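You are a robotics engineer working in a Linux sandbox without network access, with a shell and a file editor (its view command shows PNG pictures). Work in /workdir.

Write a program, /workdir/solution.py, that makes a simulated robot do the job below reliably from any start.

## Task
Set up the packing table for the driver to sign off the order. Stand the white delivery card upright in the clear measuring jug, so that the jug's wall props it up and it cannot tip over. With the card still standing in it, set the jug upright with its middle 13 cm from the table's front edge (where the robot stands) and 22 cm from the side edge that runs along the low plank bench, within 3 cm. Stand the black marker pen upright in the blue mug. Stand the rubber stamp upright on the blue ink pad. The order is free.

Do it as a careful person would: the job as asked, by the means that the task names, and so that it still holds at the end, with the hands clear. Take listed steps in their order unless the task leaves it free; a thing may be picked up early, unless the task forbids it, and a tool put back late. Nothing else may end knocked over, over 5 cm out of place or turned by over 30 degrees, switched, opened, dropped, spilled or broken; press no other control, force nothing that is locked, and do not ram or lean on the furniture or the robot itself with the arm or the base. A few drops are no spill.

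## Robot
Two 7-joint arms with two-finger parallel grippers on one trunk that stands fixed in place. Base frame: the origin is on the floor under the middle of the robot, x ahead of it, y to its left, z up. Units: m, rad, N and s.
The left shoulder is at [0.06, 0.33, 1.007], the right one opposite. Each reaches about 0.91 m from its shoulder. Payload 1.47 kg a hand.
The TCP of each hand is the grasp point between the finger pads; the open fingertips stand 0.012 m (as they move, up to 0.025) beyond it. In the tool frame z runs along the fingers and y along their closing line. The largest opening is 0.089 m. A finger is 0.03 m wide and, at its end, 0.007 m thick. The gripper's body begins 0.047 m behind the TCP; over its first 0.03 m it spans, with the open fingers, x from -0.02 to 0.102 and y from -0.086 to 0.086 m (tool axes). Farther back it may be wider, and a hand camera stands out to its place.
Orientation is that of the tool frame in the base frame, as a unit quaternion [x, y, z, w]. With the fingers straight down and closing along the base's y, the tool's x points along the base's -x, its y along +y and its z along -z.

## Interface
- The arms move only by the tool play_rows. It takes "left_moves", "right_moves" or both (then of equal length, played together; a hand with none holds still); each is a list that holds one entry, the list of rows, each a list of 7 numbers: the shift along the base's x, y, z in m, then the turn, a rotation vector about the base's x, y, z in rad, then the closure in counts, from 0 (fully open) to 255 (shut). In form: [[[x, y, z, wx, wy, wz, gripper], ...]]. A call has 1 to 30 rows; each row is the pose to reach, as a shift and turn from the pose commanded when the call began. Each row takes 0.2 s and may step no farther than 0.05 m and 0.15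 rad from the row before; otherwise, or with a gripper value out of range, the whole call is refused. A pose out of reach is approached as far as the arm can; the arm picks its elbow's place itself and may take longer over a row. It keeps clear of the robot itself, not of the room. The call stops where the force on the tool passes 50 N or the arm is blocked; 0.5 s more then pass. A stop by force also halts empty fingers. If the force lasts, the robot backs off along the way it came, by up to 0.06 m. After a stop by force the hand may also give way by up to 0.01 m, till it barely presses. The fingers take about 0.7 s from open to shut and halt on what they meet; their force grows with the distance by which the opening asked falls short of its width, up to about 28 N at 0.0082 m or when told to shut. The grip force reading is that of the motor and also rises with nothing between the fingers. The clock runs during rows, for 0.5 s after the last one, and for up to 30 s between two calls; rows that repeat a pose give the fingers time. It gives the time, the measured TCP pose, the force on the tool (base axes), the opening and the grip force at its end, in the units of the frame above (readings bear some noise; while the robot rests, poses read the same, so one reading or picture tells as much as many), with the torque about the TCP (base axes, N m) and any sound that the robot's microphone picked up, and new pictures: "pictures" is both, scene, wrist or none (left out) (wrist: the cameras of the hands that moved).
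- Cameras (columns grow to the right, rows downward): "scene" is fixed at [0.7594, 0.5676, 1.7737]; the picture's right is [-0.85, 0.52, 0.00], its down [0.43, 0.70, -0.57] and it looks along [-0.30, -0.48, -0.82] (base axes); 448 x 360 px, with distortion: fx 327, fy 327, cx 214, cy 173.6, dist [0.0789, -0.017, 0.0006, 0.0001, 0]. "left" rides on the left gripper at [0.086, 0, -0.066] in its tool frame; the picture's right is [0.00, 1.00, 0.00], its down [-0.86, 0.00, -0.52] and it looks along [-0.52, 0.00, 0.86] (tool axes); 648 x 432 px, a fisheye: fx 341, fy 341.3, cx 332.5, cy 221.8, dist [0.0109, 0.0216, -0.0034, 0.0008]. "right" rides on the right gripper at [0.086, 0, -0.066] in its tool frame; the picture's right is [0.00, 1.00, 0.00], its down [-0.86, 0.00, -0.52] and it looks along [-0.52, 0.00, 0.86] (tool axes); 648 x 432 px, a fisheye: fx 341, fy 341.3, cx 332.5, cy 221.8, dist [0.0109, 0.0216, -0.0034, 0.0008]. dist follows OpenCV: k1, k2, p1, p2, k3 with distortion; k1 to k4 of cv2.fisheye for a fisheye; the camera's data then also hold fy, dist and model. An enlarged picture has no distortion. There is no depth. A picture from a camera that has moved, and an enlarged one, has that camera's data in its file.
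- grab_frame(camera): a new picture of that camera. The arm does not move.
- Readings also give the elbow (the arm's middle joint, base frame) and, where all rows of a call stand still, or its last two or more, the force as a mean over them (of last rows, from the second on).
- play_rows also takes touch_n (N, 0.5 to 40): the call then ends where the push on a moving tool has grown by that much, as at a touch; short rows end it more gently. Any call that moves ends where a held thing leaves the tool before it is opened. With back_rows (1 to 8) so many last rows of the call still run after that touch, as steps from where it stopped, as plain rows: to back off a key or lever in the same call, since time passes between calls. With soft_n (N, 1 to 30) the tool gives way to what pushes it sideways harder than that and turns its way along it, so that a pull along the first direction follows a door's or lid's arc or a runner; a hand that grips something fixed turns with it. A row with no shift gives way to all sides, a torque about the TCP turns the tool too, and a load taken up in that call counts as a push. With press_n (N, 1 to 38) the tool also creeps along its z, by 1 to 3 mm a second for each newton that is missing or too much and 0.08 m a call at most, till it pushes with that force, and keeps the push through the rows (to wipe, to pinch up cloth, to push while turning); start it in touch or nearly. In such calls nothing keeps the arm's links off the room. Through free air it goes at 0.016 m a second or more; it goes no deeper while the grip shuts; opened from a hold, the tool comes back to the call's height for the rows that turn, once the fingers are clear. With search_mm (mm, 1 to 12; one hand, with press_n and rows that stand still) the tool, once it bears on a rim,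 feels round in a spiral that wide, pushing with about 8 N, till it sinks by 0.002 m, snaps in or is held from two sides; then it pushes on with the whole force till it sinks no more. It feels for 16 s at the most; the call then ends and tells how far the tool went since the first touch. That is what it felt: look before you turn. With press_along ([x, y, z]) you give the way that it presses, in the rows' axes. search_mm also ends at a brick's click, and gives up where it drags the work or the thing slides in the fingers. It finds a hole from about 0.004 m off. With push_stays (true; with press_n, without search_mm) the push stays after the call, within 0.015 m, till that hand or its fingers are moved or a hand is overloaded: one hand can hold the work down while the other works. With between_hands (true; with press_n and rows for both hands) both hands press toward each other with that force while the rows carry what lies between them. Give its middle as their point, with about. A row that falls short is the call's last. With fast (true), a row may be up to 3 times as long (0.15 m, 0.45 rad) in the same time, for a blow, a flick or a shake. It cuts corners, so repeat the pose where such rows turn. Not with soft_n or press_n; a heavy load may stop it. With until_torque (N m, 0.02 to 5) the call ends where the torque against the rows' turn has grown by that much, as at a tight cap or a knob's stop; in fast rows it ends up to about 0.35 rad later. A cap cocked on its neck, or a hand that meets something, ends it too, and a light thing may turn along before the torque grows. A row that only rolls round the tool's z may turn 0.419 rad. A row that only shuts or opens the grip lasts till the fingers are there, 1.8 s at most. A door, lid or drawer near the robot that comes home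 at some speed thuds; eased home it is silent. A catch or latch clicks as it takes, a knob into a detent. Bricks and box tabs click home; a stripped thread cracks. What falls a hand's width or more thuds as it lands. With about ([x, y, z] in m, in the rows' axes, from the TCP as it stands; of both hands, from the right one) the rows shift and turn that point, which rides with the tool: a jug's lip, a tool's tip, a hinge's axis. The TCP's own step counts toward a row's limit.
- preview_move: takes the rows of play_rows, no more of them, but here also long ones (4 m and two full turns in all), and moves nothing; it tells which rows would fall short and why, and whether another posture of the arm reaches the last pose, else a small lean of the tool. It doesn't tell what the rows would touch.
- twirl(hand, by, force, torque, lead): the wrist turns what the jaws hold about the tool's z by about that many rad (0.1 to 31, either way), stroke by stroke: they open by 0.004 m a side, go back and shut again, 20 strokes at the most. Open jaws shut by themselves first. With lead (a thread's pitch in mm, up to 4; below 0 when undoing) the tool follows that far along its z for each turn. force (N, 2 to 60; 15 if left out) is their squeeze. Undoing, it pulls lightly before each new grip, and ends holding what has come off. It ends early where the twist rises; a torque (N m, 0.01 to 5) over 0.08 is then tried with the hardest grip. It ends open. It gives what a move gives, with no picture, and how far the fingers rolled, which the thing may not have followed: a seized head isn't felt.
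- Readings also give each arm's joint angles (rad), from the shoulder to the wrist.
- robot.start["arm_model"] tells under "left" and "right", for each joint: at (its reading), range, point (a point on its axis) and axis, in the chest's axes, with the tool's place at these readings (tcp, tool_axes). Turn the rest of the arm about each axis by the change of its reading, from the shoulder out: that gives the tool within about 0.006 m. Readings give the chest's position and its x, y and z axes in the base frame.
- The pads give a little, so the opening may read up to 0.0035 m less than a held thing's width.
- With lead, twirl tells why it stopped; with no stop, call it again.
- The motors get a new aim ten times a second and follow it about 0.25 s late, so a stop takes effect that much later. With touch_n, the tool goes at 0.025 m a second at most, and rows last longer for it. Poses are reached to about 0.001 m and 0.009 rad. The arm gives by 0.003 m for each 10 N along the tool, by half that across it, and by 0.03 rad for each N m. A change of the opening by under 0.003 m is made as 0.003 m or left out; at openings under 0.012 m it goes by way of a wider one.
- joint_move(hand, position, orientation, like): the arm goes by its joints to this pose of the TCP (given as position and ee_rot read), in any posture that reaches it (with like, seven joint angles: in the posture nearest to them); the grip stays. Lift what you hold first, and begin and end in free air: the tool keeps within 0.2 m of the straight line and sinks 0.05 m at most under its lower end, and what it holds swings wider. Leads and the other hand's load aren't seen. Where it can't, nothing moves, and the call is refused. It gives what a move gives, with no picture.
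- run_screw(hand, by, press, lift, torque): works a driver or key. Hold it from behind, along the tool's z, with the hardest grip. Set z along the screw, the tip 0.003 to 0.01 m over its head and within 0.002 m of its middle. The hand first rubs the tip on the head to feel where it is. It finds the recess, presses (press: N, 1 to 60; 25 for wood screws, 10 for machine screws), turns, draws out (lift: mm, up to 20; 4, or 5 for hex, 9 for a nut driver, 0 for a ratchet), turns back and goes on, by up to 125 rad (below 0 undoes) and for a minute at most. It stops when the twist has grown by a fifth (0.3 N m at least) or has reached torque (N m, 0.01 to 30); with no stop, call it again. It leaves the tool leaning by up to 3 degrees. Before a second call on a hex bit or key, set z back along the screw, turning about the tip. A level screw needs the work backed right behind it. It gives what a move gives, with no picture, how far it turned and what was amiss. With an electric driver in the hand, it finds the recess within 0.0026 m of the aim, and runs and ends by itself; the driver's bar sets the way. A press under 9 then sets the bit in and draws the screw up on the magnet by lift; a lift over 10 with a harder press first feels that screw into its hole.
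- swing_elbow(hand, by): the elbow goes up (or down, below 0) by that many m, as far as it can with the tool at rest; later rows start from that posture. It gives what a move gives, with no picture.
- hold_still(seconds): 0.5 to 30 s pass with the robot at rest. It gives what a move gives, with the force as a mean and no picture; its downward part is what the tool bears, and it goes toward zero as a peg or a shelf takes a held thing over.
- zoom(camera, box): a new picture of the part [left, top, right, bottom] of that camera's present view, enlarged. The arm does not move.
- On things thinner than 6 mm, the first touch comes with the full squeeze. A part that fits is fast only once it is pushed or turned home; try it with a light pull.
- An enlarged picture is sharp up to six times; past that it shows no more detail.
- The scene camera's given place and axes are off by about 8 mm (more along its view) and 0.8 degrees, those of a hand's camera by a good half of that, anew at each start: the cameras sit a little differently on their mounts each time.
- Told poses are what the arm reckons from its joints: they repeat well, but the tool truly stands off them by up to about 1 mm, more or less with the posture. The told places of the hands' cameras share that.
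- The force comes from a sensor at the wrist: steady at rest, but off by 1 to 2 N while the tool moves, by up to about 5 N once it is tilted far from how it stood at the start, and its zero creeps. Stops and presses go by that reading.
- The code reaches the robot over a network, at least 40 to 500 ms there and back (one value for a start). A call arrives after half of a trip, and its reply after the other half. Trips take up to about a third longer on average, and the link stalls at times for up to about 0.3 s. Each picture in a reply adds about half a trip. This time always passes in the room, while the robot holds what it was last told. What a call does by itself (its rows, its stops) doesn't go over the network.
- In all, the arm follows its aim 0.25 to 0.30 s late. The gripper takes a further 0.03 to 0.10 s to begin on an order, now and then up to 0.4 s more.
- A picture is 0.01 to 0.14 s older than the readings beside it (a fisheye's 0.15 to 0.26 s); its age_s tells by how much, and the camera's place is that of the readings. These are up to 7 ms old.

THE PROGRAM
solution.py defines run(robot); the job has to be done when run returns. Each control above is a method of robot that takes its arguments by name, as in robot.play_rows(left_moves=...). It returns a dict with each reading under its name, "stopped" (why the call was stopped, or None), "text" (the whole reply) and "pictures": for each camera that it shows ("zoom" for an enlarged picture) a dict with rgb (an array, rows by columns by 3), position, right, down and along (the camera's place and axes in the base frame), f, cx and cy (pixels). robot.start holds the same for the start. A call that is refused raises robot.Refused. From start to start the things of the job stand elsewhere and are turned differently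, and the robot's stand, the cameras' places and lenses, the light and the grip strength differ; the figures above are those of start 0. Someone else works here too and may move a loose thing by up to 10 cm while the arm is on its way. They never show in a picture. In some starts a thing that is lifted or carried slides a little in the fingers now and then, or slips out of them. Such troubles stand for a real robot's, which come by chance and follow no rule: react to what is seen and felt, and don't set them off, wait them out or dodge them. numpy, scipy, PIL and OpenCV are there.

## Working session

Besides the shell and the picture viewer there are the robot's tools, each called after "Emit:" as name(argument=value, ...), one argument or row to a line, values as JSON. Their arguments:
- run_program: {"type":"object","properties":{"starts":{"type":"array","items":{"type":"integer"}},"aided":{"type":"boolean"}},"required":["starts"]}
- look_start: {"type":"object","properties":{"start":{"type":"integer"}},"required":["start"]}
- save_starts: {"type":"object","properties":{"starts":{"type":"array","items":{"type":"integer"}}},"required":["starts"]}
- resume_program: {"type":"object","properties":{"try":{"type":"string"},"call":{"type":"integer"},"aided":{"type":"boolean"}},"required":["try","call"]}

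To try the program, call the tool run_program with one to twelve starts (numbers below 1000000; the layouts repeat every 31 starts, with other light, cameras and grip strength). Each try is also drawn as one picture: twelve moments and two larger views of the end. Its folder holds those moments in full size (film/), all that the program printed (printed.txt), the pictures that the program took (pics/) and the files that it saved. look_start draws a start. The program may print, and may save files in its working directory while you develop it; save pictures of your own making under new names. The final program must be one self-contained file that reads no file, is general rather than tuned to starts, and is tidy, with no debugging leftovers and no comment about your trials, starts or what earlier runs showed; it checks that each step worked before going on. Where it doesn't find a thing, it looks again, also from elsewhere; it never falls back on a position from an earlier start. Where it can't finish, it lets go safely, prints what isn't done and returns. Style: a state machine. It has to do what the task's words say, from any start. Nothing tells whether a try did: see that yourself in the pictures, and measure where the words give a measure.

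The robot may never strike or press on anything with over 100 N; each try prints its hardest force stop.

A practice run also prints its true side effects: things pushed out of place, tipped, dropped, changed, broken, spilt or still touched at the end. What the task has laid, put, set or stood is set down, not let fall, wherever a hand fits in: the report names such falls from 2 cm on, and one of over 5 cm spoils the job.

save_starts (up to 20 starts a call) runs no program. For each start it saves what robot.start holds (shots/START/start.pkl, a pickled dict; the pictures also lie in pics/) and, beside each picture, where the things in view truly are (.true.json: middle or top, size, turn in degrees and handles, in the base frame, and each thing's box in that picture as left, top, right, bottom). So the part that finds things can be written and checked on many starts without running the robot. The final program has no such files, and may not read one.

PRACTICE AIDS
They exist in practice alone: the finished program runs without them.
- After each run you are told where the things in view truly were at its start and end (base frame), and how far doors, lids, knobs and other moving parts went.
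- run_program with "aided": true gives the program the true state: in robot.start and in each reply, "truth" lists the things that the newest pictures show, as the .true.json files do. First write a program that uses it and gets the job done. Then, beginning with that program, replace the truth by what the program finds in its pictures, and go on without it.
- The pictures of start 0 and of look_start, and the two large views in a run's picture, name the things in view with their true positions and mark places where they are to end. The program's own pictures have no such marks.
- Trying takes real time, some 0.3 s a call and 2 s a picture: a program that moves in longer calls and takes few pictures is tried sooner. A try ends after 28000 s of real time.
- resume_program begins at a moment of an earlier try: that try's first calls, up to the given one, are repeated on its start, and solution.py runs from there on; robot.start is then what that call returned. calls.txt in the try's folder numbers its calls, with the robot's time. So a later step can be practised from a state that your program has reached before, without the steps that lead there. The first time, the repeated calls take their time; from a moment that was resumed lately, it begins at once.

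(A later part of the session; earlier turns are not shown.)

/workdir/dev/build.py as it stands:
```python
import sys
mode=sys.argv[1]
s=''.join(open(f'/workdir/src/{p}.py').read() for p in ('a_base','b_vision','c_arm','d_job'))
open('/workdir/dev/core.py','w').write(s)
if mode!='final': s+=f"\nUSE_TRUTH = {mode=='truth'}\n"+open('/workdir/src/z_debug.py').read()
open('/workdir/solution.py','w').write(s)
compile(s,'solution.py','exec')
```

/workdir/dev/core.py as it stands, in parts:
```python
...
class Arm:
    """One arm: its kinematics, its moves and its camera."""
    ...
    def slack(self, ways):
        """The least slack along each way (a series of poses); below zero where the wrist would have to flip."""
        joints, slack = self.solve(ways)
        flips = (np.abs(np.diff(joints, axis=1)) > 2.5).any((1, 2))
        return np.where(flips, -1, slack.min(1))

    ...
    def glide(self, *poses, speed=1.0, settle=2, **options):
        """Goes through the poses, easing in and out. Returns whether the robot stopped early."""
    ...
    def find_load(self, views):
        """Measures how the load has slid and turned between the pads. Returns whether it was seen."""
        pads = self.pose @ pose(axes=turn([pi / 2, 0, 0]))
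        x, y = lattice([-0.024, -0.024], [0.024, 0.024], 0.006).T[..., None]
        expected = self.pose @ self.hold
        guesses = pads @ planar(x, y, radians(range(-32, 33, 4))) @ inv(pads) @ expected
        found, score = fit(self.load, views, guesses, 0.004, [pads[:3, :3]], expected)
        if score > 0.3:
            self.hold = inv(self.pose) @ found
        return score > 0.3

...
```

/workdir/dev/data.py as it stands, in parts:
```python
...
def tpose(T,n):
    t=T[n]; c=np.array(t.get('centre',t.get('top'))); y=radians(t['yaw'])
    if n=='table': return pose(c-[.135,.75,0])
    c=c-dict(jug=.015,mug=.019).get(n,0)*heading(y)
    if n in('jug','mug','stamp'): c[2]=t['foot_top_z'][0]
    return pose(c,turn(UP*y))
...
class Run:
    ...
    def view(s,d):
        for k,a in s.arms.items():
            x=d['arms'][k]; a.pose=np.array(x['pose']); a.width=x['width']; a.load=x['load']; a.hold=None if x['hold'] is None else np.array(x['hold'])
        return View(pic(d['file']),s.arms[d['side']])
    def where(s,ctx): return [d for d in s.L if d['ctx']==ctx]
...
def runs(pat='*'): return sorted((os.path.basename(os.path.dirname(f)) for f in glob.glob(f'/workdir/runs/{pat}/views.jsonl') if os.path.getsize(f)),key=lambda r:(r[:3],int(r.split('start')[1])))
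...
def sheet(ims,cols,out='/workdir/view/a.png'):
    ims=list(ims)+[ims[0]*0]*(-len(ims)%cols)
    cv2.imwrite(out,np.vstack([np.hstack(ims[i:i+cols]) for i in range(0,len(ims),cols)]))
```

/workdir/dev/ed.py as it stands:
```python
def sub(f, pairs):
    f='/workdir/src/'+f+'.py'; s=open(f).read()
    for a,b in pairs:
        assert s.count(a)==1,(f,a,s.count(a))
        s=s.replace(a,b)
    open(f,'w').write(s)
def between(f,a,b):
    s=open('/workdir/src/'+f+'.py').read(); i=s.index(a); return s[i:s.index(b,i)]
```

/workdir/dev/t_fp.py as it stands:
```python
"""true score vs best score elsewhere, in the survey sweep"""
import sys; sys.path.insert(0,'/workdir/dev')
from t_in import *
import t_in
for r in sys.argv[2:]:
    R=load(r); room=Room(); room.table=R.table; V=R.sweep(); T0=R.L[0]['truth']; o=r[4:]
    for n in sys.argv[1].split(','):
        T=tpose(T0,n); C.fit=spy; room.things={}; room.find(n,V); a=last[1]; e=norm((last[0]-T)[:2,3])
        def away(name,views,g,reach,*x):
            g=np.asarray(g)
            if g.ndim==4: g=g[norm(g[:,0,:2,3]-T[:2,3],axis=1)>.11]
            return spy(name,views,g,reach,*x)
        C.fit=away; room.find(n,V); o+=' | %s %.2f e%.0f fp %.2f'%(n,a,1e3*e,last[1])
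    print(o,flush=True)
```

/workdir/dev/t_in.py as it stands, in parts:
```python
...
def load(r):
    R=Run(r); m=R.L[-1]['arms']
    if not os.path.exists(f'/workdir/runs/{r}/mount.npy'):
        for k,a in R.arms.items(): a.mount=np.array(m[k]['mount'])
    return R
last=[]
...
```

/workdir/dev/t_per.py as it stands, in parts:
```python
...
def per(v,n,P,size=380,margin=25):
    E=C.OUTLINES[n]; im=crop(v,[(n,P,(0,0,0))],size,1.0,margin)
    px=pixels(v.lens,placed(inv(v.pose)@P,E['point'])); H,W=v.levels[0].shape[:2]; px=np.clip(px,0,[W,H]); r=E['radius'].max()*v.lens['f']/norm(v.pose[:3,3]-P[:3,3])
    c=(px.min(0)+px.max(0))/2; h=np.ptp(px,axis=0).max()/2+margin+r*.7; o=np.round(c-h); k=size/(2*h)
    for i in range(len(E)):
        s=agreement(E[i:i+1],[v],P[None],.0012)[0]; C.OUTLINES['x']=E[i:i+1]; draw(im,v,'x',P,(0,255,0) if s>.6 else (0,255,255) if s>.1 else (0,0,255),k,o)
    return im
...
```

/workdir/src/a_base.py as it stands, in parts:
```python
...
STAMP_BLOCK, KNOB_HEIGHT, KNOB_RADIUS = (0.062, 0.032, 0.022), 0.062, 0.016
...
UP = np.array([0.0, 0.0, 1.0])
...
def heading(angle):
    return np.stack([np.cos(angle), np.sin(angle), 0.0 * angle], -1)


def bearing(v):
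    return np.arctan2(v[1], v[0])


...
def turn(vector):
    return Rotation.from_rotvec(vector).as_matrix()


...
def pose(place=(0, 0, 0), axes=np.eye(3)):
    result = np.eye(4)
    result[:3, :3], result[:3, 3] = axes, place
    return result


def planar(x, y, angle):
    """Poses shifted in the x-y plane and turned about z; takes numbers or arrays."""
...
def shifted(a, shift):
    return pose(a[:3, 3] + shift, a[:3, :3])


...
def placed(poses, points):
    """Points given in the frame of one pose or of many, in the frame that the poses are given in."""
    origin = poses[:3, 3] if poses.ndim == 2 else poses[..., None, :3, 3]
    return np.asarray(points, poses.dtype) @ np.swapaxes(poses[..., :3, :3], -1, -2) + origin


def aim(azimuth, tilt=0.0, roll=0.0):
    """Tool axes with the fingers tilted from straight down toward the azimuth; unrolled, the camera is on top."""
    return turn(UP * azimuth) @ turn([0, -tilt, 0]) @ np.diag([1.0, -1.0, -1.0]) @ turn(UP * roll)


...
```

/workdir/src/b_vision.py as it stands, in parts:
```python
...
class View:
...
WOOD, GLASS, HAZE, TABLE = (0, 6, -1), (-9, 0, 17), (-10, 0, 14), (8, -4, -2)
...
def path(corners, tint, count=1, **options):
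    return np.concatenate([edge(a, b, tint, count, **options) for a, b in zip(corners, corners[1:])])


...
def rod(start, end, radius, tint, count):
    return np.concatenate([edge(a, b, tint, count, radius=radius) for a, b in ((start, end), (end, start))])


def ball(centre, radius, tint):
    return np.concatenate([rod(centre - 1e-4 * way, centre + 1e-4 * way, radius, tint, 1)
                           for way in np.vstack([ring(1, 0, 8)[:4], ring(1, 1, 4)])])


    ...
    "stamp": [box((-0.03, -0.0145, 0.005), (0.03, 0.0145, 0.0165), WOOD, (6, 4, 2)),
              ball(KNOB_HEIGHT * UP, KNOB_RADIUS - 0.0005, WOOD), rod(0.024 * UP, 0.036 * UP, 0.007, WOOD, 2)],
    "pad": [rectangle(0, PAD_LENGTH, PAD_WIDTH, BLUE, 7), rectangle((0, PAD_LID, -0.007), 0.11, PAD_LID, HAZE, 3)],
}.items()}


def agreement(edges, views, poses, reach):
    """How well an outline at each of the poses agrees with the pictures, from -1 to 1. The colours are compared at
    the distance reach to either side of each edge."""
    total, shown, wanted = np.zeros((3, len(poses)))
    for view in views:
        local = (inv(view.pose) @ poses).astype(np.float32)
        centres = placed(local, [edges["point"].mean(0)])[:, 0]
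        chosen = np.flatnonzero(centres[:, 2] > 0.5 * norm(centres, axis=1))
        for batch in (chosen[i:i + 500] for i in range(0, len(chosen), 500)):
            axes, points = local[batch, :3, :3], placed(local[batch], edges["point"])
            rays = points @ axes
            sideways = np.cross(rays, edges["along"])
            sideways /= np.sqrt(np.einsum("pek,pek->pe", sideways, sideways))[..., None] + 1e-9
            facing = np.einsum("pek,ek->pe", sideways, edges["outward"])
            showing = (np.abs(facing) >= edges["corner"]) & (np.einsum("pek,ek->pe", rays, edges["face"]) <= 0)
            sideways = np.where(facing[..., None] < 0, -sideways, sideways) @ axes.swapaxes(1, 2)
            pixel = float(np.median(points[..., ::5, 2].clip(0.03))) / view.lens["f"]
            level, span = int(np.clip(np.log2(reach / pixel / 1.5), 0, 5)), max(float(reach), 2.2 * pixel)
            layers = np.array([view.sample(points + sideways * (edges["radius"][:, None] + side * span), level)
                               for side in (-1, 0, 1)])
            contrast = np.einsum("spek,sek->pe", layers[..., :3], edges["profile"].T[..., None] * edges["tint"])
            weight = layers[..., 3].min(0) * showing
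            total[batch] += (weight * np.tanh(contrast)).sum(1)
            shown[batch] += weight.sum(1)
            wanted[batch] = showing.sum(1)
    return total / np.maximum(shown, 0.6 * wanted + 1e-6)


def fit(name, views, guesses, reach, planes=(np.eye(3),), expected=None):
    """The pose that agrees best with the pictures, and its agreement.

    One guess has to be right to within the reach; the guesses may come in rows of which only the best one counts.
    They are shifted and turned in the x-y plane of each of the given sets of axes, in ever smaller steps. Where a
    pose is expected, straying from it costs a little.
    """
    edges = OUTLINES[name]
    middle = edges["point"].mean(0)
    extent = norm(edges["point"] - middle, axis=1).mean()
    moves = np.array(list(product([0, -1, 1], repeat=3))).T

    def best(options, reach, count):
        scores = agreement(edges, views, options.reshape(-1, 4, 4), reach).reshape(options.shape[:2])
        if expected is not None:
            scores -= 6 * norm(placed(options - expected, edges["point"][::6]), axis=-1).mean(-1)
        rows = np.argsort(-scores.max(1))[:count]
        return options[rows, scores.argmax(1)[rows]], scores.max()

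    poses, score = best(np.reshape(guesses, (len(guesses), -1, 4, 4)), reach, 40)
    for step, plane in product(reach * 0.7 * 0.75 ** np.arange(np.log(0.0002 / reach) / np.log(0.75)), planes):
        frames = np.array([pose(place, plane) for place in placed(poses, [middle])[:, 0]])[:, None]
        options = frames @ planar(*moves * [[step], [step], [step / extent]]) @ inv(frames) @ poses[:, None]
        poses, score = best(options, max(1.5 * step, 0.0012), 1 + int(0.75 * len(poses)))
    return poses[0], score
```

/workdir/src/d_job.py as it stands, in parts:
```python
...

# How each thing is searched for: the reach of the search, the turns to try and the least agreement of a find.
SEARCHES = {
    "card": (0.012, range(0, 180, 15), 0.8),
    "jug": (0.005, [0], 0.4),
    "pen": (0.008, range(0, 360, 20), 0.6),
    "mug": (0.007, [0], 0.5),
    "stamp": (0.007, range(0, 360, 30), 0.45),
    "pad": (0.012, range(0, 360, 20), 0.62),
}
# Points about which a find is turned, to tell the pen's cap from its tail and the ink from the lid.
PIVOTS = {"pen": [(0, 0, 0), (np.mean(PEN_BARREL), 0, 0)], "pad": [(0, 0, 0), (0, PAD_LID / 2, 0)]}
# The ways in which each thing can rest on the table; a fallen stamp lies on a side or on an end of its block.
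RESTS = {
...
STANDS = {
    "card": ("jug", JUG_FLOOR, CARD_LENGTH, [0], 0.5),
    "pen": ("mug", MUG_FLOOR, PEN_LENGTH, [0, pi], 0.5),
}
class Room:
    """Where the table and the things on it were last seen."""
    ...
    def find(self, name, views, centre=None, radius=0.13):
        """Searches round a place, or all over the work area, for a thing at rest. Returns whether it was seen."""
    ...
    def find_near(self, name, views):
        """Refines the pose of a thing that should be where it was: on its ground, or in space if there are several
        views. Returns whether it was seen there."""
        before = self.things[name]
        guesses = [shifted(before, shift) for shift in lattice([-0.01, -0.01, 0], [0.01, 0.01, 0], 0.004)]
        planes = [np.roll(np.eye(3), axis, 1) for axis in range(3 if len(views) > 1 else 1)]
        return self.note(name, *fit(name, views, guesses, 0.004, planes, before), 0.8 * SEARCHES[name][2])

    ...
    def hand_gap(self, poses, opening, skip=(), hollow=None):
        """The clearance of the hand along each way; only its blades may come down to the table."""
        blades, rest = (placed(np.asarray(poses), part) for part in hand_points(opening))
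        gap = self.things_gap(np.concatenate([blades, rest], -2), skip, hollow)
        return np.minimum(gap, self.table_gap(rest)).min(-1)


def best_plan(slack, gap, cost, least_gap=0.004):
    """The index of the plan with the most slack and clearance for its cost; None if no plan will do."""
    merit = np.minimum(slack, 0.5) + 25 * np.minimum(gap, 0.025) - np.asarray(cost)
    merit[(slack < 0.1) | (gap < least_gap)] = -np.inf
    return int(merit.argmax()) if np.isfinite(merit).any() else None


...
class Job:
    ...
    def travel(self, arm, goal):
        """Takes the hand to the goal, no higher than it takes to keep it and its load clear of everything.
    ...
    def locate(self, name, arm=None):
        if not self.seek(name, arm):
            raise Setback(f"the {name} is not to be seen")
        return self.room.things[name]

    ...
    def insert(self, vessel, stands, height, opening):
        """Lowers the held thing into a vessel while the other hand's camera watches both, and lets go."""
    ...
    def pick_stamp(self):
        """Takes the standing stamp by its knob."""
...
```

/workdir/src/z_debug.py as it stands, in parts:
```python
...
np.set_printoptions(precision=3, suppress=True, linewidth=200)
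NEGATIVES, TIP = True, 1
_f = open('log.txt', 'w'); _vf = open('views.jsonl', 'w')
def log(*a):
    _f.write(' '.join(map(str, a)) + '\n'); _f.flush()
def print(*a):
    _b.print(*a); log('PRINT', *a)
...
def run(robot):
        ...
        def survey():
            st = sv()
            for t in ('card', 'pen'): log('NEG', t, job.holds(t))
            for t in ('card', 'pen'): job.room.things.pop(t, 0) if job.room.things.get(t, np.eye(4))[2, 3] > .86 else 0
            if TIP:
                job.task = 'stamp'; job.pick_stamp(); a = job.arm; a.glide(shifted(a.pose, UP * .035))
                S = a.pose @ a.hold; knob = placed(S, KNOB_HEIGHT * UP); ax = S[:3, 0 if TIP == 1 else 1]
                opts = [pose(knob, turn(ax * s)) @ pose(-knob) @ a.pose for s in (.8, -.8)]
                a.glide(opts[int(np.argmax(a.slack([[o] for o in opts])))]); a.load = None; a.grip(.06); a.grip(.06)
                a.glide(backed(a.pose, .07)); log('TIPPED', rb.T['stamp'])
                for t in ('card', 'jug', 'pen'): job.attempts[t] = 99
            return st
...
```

View /workdir/view/a.png

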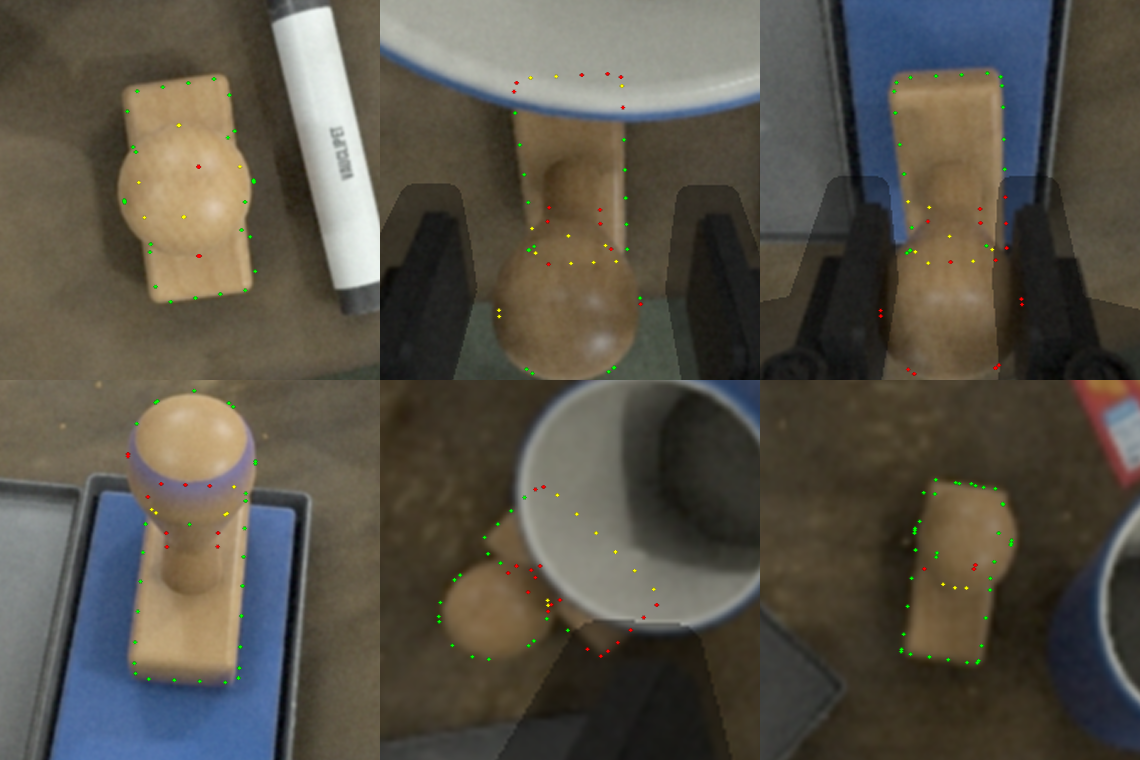

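```bash
cd /workdir && export OMP_NUM_THREADS=1 && python3 - <<'E'
import sys; sys.path.insert(0,'dev')
from ed import *
sub('b_vision',[("ball(KNOB_HEIGHT * UP, KNOB_RADIUS - 0.0005, WOOD), rod(0.024 * UP, 0.036 * UP, 0.007, WOOD, 2)],","ball(KNOB_HEIGHT * UP, KNOB_RADIUS - 0.001, WOOD)],"),
("scores -= 6 * norm(","scores -= STRAY_COST * norm("),
("def agreement(","STRAY_COST = 6      # loss of agreement for each metre between a fit and the pose that was expected\n\n\ndef agreement("),
("}.items()}\n\n\nSTRAY","}.items()}\nSTRAY")])
E
python3 dev/build.py debug; cat > dev/t_near.py <<'E'
import sys; sys.path.insert(0,'/workdir/dev')
from t_in import *
C.STRAY_COST=float(sys.argv[1]); pos,neg,held={}, {}, {}
cen=lambda n,P: placed(P,dict(stamp=[0,0,.039],jug=[.015,0,.0725]).get(n,[0,0,0]))
for r in runs('0[01][0289]*'):
    R=load(r); room=Room(); room.table=R.table
    for c,n in (('slide_card/confirm','card'),('pick_jug/take/confirm','jug'),('pick_jug/take','jug'),('pick_stamp/take/confirm','stamp'),('pick_stamp/take','stamp'),('pick_pen/take/confirm','pen'),('pick_pen/take','pen'),('set_stamp/put','pad'),('slide_card','card')):
        for d in R.where(c)[:2]:
            T=tpose(d['truth'],n); v=[R.view(d)]; room.things[n]=shifted(T,[.002,-.001,0]); room.find_near(n,v); pos.setdefault(n,[]).append((last[1],1e3*norm((last[0]-T)[:2,3]))); ng=[]
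            for a in range(8): room.things[n]=shifted(T,.045*heading(a*pi/4+bearing(T[:3,0]))); room.find_near(n,v); ng.append(last[1])
            neg.setdefault(n,[]).append(max(ng))
    for c,n in (('stand_card/insert/watch','card'),('set_jug/put','jug'),('set_stamp/put','stamp'),('stand_pen/insert/watch','pen')):
        for d in R.where(c)[:2]:
            v=R.view(d); a=[a for a in R.arms.values() if a.load][0]; a.hold=pose([.003,0,-.003],turn([0,.07,0]))@a.hold; Arm.find_load(a,[v]); e=cen(n,last[0])-d['truth'][n]['centre']; held.setdefault(n,[]).append((last[1],1e3*norm(e[:2])))
q=lambda x,f='%.2f':'/'.join(f%y for y in np.percentile(x,[0,15,50,85,100]))
print('STRAY',C.STRAY_COST)
for n in pos: print(' near',n,len(pos[n]),'score',q([x[0] for x in pos[n]]),'err',q([x[1] for x in pos[n]],'%.0f'),'neg',q(neg[n]))
for n in held: print(' held',n,len(held[n]),'score',q([x[0] for x in held[n]]),'err',q([x[1] for x in held[n]],'%.0f'))
E
(python3 dev/t_near.py 6 > /tmp/a & python3 dev/t_near.py 14 > /tmp/b; wait); cat /tmp/a /tmp/b
```

```text
STRAY 6.0
 near card 22 score 0.86/0.92/0.97/0.98/0.99 err 0/1/2/2/4 neg 0.37/0.38/0.41/0.44/0.47
 near jug 10 score 0.68/0.77/0.78/0.84/0.85 err 0/1/1/1/2 neg 0.19/0.19/0.21/0.24/0.25
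 near stamp 15 score 0.15/0.54/0.61/0.77/0.80 err 1/1/3/4/25 neg 0.29/0.31/0.36/0.41/0.44
 near pen 12 score 0.39/0.51/0.66/0.79/0.87 err 1/1/2/5/8 neg 0.32/0.35/0.38/0.47/0.50
 near pad 13 score 0.66/0.80/0.84/0.86/0.92 err 0/1/1/2/3 neg 0.32/0.33/0.38/0.40/0.40
 held card 22 score 0.35/0.47/0.61/0.67/0.72 err 1/1/2/2/3
 held jug 10 score 0.44/0.64/0.77/0.81/0.85 err 0/1/2/3/3
 held stamp 13 score 0.36/0.49/0.60/0.67/0.71 err 1/1/3/10/27
 held pen 20 score 0.73/0.75/0.90/0.93/0.95 err 0/1/1/2/2
STRAY 14.0
 near card 22 score 0.84/0.88/0.94/0.97/0.99 err 0/1/1/2/4 neg 0.28/0.31/0.37/0.40/0.44
 near jug 10 score 0.66/0.75/0.76/0.82/0.84 err 1/1/1/1/2 neg 0.12/0.15/0.18/0.19/0.20
 near stamp 15 score 0.02/0.50/0.57/0.76/0.78 err 0/1/3/4/4 neg 0.24/0.27/0.31/0.37/0.39
 near pen 12 score 0.37/0.48/0.64/0.78/0.85 err 0/1/1/2/5 neg 0.19/0.27/0.34/0.43/0.48
 near pad 13 score 0.65/0.77/0.82/0.85/0.90 err 0/1/1/2/3 neg 0.26/0.31/0.35/0.38/0.41
 held card 22 score 0.30/0.43/0.54/0.59/0.65 err 1/1/1/2/3
 held jug 10 score 0.19/0.55/0.65/0.73/0.76 err 0/1/2/2/3
 held stamp 13 score 0.18/0.41/0.57/0.63/0.68 err 1/1/2/3/6
 held pen 20 score 0.67/0.69/0.84/0.88/0.90 err 0/0/1/2/2
```

```bash
cd /workdir && export OMP_NUM_THREADS=1; cat > /tmp/v.py <<'E'
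import sys; sys.path.insert(0,'/workdir/dev')
from t_per import *
C.STRAY_COST=14; out=[]
for r in runs('0[01][0289]*'):
    R=load(r); room=Room(); room.table=R.table
    for c,n in (('pick_stamp/take/confirm','stamp'),('pick_stamp/take','stamp'),('pick_pen/take/confirm','pen'),('pick_pen/take','pen')):
        for d in R.where(c)[:2]:
            T=tpose(d['truth'],n); v=R.view(d); room.things[n]=T; room.find_near(n,[v])
            if last[1]<.53: print(r,c,'%.2f'%last[1]); out.append(per(v,n,last[0],300,45))
    for d in R.where('set_stamp/put')[:1]:
        v=R.view(d); a=[a for a in R.arms.values() if a.load][0]; Arm.find_load(a,[v])
        if last[1]<.45: print(r,'held','%.2f'%last[1]); out.append(per(v,'stamp',last[0],300,45))
sheet(out[:8],4)
E
python3 /tmp/v.py
```

```text
009_start7 pick_stamp/take/confirm 0.53
009_start9 pick_stamp/take/confirm 0.02
009_start10 pick_pen/take/confirm 0.38
009_start10 held 0.19
010_start3 pick_pen/take 0.51
010_start9 pick_pen/take 0.47
012_start14 pick_stamp/take 0.50
019_start17 pick_stamp/take 0.45
019_start18 pick_stamp/take 0.52
```

View /workdir/view/a.png

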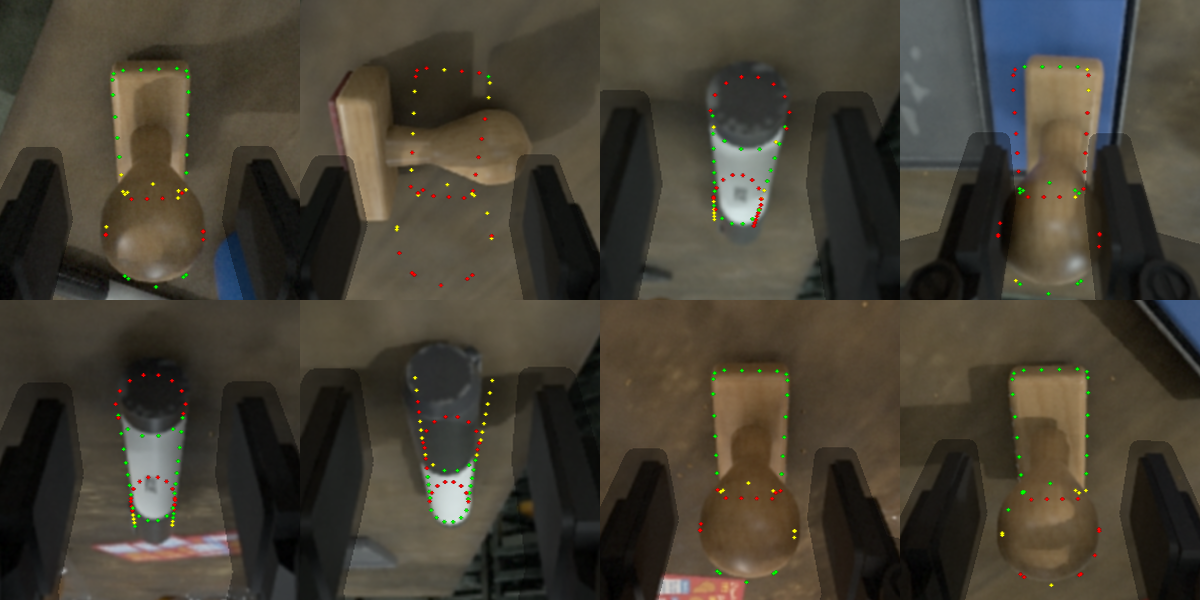

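```bash
cd /workdir && export OMP_NUM_THREADS=1 && python3 - <<'E'
import sys; sys.path.insert(0,'dev')
from ed import *
sub('b_vision',[("STRAY_COST = 6      # loss","STRAY_COST = 12     # loss"),
("        return options[rows, scores.argmax(1)[rows]], scores.max()\n","        return options[rows, scores.argmax(1)[rows]]\n"),
("    poses, score = best(np.reshape","    poses = best(np.reshape"),
("        poses, score = best(options, max(1.5 * step, 0.0012), 1 + int(0.75 * len(poses)))\n    return poses[0], score",
 "        poses = best(options, max(1.5 * step, FINEST_REACH), 1 + int(0.75 * len(poses)))\n    return poses[0], agreement(edges, views, poses[:1], FINEST_REACH)[0]"),
("STRAY_COST = 12 ","FINEST_REACH = 0.0012\nSTRAY_COST = 12 "),
])
sub('c_arm',[(between('c_arm',"        found, score = fit(self.load","        if score > 0.3:"),
"""        planes = [pads[:3, :3]] + [np.roll(self.pose[:3, :3], -1, 1)] * (self.load == "stamp")    # a knob can roll
        found, score = fit(self.load, views, guesses, 0.004, planes, expected)
""")])
sub('d_job',[
(between('d_job',"# How each thing is searched for","# Points about which"),
'''# How each thing is searched for: the reach of the search, the turns to try and the least agreement of a find.
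SEARCHES = {
    "card": (0.012, range(0, 180, 15), 0.75),
    "jug": (0.005, [0], 0.42),
    "pen": (0.008, range(0, 360, 20), 0.57),
    "mug": (0.007, [0], 0.48),
    "stamp": (0.007, range(0, 360, 30), 0.48),
    "pad": (0.012, range(0, 360, 20), 0.62),
}
# The least agreement where a thing is looked at again from close by, past the fingers.
CLOSE_LOOKS = {"card": 0.68, "jug": 0.42, "pen": 0.3, "stamp": 0.32, "pad": 0.55}
'''),
("0.8 * SEARCHES[name][2])","CLOSE_LOOKS[name])"),
])
sub('z_debug',[(between('z_debug',"                job.task = 'stamp'; job.pick_stamp()","                for t in ('card', 'jug', 'pen')"),
"""                S = job.locate('stamp'); a = job.arm; a.opening = 0.0; ways = []; cost = []
                for s in (pi / 2, -pi / 2):
                    for r in (0, pi):
                        P = [S @ planar(0, 0, s) @ pose([x, 0, z], aim(pi / 2 + r)) for x, z in ((-.042, .12), (-.042, .078), (.012, .078), (.012, .12))]
                        ways.append(P); cost.append(-(P[2] - P[1])[0, 3] * 10)
                i = best_plan(a.slack(ways), job.room.hand_gap(ways, 0.0, ['stamp']), cost)
                if i is not None: job.travel(a, ways[i][0]); a.glide(*ways[i][1:], speed=.4)
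                log('TIPPED', rb.T['stamp'])
"""),("NEGATIVES, TIP = True, 1","NEGATIVES, TIP = True, 1")])
E
python3 dev/build.py debug; python3 dev/t_near.py 12
```

```text
STRAY 12.0
 near card 22 score 0.88/0.96/0.99/0.99/1.00 err 0/1/2/2/4 neg 0.32/0.38/0.43/0.47/0.52
 near jug 10 score 0.69/0.77/0.80/0.85/0.86 err 1/1/1/1/2 neg 0.21/0.22/0.24/0.29/0.30
 near stamp 15 score 0.05/0.55/0.63/0.78/0.82 err 0/1/3/4/4 neg 0.32/0.34/0.38/0.45/0.48
 near pen 12 score 0.42/0.54/0.67/0.80/0.88 err 0/1/1/2/5 neg 0.37/0.37/0.41/0.52/0.62
 near pad 13 score 0.66/0.81/0.85/0.87/0.94 err 1/1/2/2/3 neg 0.34/0.36/0.39/0.43/0.44
 held card 22 score 0.40/0.56/0.66/0.73/0.77 err 1/1/1/2/3
 held jug 10 score 0.63/0.71/0.83/0.90/0.92 err 0/1/2/3/3
 held stamp 13 score 0.70/0.73/0.76/0.81/0.83 err 1/2/4/5/7
 held pen 20 score 0.77/0.81/0.94/0.98/0.99 err 0/0/1/2/2
```

Emit:
run_program(
  starts=[17,20,2],
  aided=true,
)

```text
start 17: the program ran to its end; ended at 242 s after 96 calls; force stops 0; side effects: none; picture: runs/020_start17/film.png
truly, at the start (base frame, m): delivery card middle [0.563, -0.214, 0.821], turned -177.0 degrees; measuring jug middle [0.601, -0.039, 0.892], turned -90.0 degrees; packing table front top [0.585, 0.1, 0.82], turned -90.0 degrees; marker pen middle [0.5, 0.05, 0.829], turned -90.0 degrees; mug middle [0.63, 0.145, 0.867], turned -94.0 degrees; rubber stamp middle [0.586, 0.377, 0.859], turned 150.0 degrees; ink pad top [0.584, 0.28, 0.834], turned -90.0 degrees
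truly, at the end (base frame, m): delivery card middle [0.563, -0.214, 0.821], turned -177.0 degrees; measuring jug middle [0.601, -0.039, 0.892], turned -90.0 degrees; packing table front top [0.585, 0.1, 0.82], turned -90.0 degrees; marker pen middle [0.5, 0.05, 0.829], turned -90.0 degrees; mug middle [0.63, 0.145, 0.867], turned -94.0 degrees; rubber stamp middle [0.582, 0.283, 0.873], turned 90.0 degrees; ink pad top [0.584, 0.28, 0.834], turned -90.0 degrees; ink pad middle [0.62, 0.28, 0.828], turned -90.0 degrees
truly, parts that move: green stapler cover turns from 4 (shut) to 125 (open) degrees: 4.5 at the start, 4.5 to 4.5 on the way, 4.5 at the end; green stapler magazine turns from 14 (shut) to 0 (open) degrees: 14 at the start, 14 to 14 on the way, 14 at the end; black stapler magazine turns from 14 (shut) to 0 (open) degrees: 14 at the start, 14 to 14 on the way, 14 at the end; staple drawer slides from 0 (shut) to 300 (open) mm: 0 at the start, 0 to 0 on the way, 0 at the end; black stapler cover turns from 4 (shut) to 125 (open) degrees: 4.5 at the start, 4.5 to 4.5 on the way, 4.5 at the end; label drawer slides from 0 (shut) to 300 (open) mm: 0 at the start, 0 to 0 on the way, 0 at the end
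Not done: the delivery card standing in the jug
Not done: the jug at its place
Not done: the marker pen standing in the mug

start 20: the program ran to its end; ended at 197 s after 74 calls; force stops 0; side effects: none; picture: runs/020_start20/film.png
truly, at the start (base frame, m): delivery card middle [0.63, -0.309, 0.821], turned -100.0 degrees; measuring jug middle [0.651, -0.029, 0.892], turned -90.0 degrees; packing table front top [0.635, 0.15, 0.82], turned -90.0 degrees; marker pen middle [0.679, 0.137, 0.829], turned -9.0 degrees; mug middle [0.711, 0.286, 0.867], turned -89.0 degrees; rubber stamp middle [0.565, 0.327, 0.859], turned 43.0 degrees; ink pad top [0.568, 0.46, 0.834], turned -105.0 degrees
truly, at the end (base frame, m): delivery card middle [0.63, -0.309, 0.821], turned -100.0 degrees; measuring jug middle [0.651, -0.029, 0.892], turned -90.0 degrees; packing table front top [0.635, 0.15, 0.82], turned -90.0 degrees; marker pen middle [0.679, 0.137, 0.829], turned -9.0 degrees; mug middle [0.711, 0.286, 0.867], turned -89.0 degrees; rubber stamp middle [0.572, 0.461, 0.873], turned 75.0 degrees; ink pad top [0.568, 0.46, 0.834], turned -105.0 degrees; ink pad middle [0.603, 0.451, 0.828], turned -105.0 degrees
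truly, parts that move: green stapler cover turns from 4 (shut) to 125 (open) degrees: 4.5 at the start, 4.5 to 4.5 on the way, 4.5 at the end; green stapler magazine turns from 14 (shut) to 0 (open) degrees: 14 at the start, 14 to 14 on the way, 14 at the end; black stapler magazine turns from 14 (shut) to 0 (open) degrees: 14 at the start, 14 to 14 on the way, 14 at the end; staple drawer slides from 0 (shut) to 300 (open) mm: 0 at the start, 0 to 0 on the way, 0 at the end; black stapler cover turns from 4 (shut) to 125 (open) degrees: 4.5 at the start, 4.5 to 4.5 on the way, 4.5 at the end; label drawer slides from 0 (shut) to 300 (open) mm: 0 at the start, 0 to 0 on the way, 0 at the end
Not done: the delivery card standing in the jug
Not done: the jug at its place
Not done: the marker pen standing in the mug

start 2: the program ran to its end; ended at 237 s after 96 calls; force stops 0; side effects: none; picture: runs/020_start2/film.png
truly, at the start (base frame, m): delivery card middle [0.596, -0.225, 0.821], turned -104.0 degrees; measuring jug middle [0.62, -0.037, 0.892], turned -90.0 degrees; packing table front top [0.635, 0.2, 0.82], turned -90.0 degrees; marker pen middle [0.548, 0.227, 0.829], turned -108.0 degrees; mug middle [0.656, 0.229, 0.867], turned -74.0 degrees; rubber stamp middle [0.552, 0.555, 0.859], turned 53.0 degrees; ink pad top [0.69, 0.425, 0.834], turned -24.0 degrees
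truly, at the end (base frame, m): delivery card middle [0.596, -0.225, 0.821], turned -104.0 degrees; measuring jug middle [0.62, -0.037, 0.892], turned -90.0 degrees; packing table front top [0.635, 0.2, 0.82], turned -90.0 degrees; marker pen middle [0.548, 0.227, 0.829], turned -108.0 degrees; mug middle [0.656, 0.229, 0.867], turned -74.0 degrees; rubber stamp middle [0.69, 0.426, 0.873], turned -24.0 degrees; ink pad top [0.69, 0.425, 0.834], turned -24.0 degrees
truly, parts that move: green stapler cover turns from 4 (shut) to 125 (open) degrees: 4.5 at the start, 4.5 to 4.5 on the way, 4.5 at the end; green stapler magazine turns from 14 (shut) to 0 (open) degrees: 14 at the start, 14 to 14 on the way, 14 at the end; black stapler magazine turns from 14 (shut) to 0 (open) degrees: 14 at the start, 14 to 14 on the way, 14 at the end; staple drawer slides from 0 (shut) to 300 (open) mm: 0 at the start, 0 to 0 on the way, 0 at the end; black stapler cover turns from 4 (shut) to 125 (open) degrees: 4.5 at the start, 4.5 to 4.5 on the way, 4.5 at the end
Not done: the delivery card standing in the jug
Not done: the jug at its place
Not done: the marker pen standing in the mug
```

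```bash
cd /workdir; for k in 17 20 2; do echo "== $k"; grep -E "find_inside" runs/020_start$k/log.txt | cut -c20-40 | tr '\n' ';'; grep TIPPED runs/020_start$k/log.txt | cut -c30-170; sed -n '/TIPPED/,$p' runs/020_start$k/log.txt | grep -E "^   see|^   plan [rp]" | head -18 | sed 's/^ *see //; s/ [0-9]*s$//; s/find_//' | tr '\n' ';'; echo; done
```

```text
== 17
card False s 0.21 err;pen False s 0.30 err ;', 'centre': [0.61, 0.419, 0.836], 'size': [0.062, 0.032, 0.078], 'yaw': 150.0, 'tilt': 89, 'foot_top_z': [0.819, 0.852], 'handles': [[0.621,
find pad True s 0.99 err [-1  0  0] yaw 0 up 1.00;find stamp True s 0.92 err [-1 -2  0] yaw 0 up 0.00;find stamp True s 0.88 err [ 0 -2  0] yaw 0 up 0.00;near stamp True s 0.89 err [-1 -2  1] yaw -0 up 0.02;   plan right_stamp 224 of 1008 slack 0.52 gap 0.020 cost 0.03;near stamp True s 0.68 err [ 0 -3  1] yaw 2 up 0.02;load stamp True s 0.65 err [ 0 -2 -1] yaw 4 up 1.00;find pad True s 0.99 err [-1 -1  0] yaw 0 up 1.00;find stamp True s 0.81 err [-2 -1  0] yaw -1 up 1.00;   plan pick_stamp 36 of 72 slack 0.97 gap 0.040 cost 0.11;near stamp True s 0.54 err [-3 -1  0] yaw -2 up 1.00;near pad True s 0.86 err [ 1 -1  0] yaw -0 up 1.00;load stamp True s 0.78 err [ 1 -4  1] yaw -1 up 1.00;find pad True s 0.99 err [-1 -1  0] yaw 0 up 1.00;find stamp True s 0.79 err [ 0 -2  0] yaw 0 up 1.00;find pad True s 0.99 err [-1 -1  0] yaw 0 up 1.00;find stamp True s 0.79 err [ 0 -1  0] yaw 0 up 1.00;
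== 20
card False s 0.17 err;pen False s 0.26 err ;', 'centre': [0.588, 0.304, 0.859], 'size': [0.062, 0.032, 0.078], 'yaw': 41.0, 'tilt': 0, 'foot_top_z': [0.82, 0.898], 'handles': [[0.588, 0
find pad True s 0.99 err [0 0 0] yaw -0 up 1.00;find stamp True s 0.75 err [ 0 -2  0] yaw -0 up 1.00;   plan pick_stamp 37 of 72 slack 0.68 gap 0.036 cost 0.06;near stamp True s 0.83 err [1 1 0] yaw -1 up 1.00;near pad True s 0.88 err [-1  1  0] yaw 0 up 1.00;load stamp True s 0.75 err [-3 -1  2] yaw -0 up 1.00;find pad True s 0.99 err [ 0 -1  0] yaw -0 up 1.00;find stamp True s 0.69 err [ 0 -1  0] yaw -0 up 1.00;find pad True s 0.99 err [-1  0  0] yaw -0 up 1.00;find stamp True s 0.67 err [ 0 -1  0] yaw -0 up 1.00;
== 2
card False s 0.16 err;pen False s 0.29 err ;', 'centre': [0.59, 0.526, 0.836], 'size': [0.062, 0.032, 0.078], 'yaw': 53.0, 'tilt': 89, 'foot_top_z': [0.819, 0.852], 'handles': [[0.608, 
find pad True s 0.99 err [ 0 -1  0] yaw 0 up 1.00;find stamp True s 0.90 err [ 0 -1  0] yaw 0 up 0.00;find stamp True s 0.89 err [-1 -1  0] yaw 1 up 0.00;near stamp True s 0.89 err [ 0 -1  0] yaw 1 up 0.01;   plan right_stamp 483 of 1008 slack 0.57 gap 0.024 cost -0.02;near stamp True s 0.80 err [ 1 -2  0] yaw 0 up 0.01;load stamp True s 0.58 err [ 1 -5 -8] yaw 2 up 0.99;find pad True s 0.99 err [ 0 -2  0] yaw 0 up 1.00;find stamp True s 0.72 err [ 1 -2  0] yaw 0 up 1.00;   plan pick_stamp 0 of 72 slack 0.80 gap 0.038 cost 0.09;near stamp True s 0.68 err [-1 -2  0] yaw 2 up 1.00;near pad True s 0.86 err [ 1 -1  0] yaw 0 up 1.00;load stamp True s 0.77 err [ 1 -3  2] yaw 0 up 1.00;find pad True s 0.99 err [ 0 -1  0] yaw 0 up 1.00;find stamp True s 0.67 err [ 0 -1  0] yaw -1 up 1.00;find pad True s 0.98 err [ 0 -1  0] yaw 0 up 1.00;find stamp True s 0.64 err [-1 -2  0] yaw -1 up 1.00;
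```

```bash
cd /workdir && python3 - <<'E'
import sys; sys.path.insert(0,'dev')
from ed import *
sub('z_debug',[("NEGATIVES, TIP = True, 1","NEGATIVES, TIP = False, 0")])
sub('d_job',[("CARD_LENGTH, [0], 0.5)","CARD_LENGTH, [0], 0.38)"),("[0, pi], 0.5)","[0, pi], 0.4)")])
E
python3 dev/build.py debug
cat > dev/sum.py <<'E'
"""summary of debug logs: lowest scores / largest errors per finder"""
import sys,glob,re,numpy as np
D={}
for f in sorted(glob.glob(f'/workdir/runs/{sys.argv[1]}/log.txt')):
    r=f.split('/')[-2]
    for l in open(f):
        m=re.match(r'\s+see (\S+) (\S+) (\S+) s (\S+) err \[(.*?)\]',l)
        if m:
            e=np.linalg.norm([float(x) for x in m[5].split()][:2]); D.setdefault((m[1],m[2]),[]).append((float(m[4]),e))
            if m[3]=='False' or e>9 and m[2]!='table': print(r,l.strip()[4:75])
        elif 'NONE' in l or 'passed its limit' in l or 'blocked' in l: print(r,l.strip()[:200])
for k,v in sorted(D.items()): v=np.array(v); print(k[0][5:],k[1],len(v),'s %.2f/%.2f e %.0f/%.0f'%(v[:,0].min(),np.median(v[:,0]),np.median(v[:,1]),v[:,1].max()),end=' | ')
E
```

```text
(no output)
```

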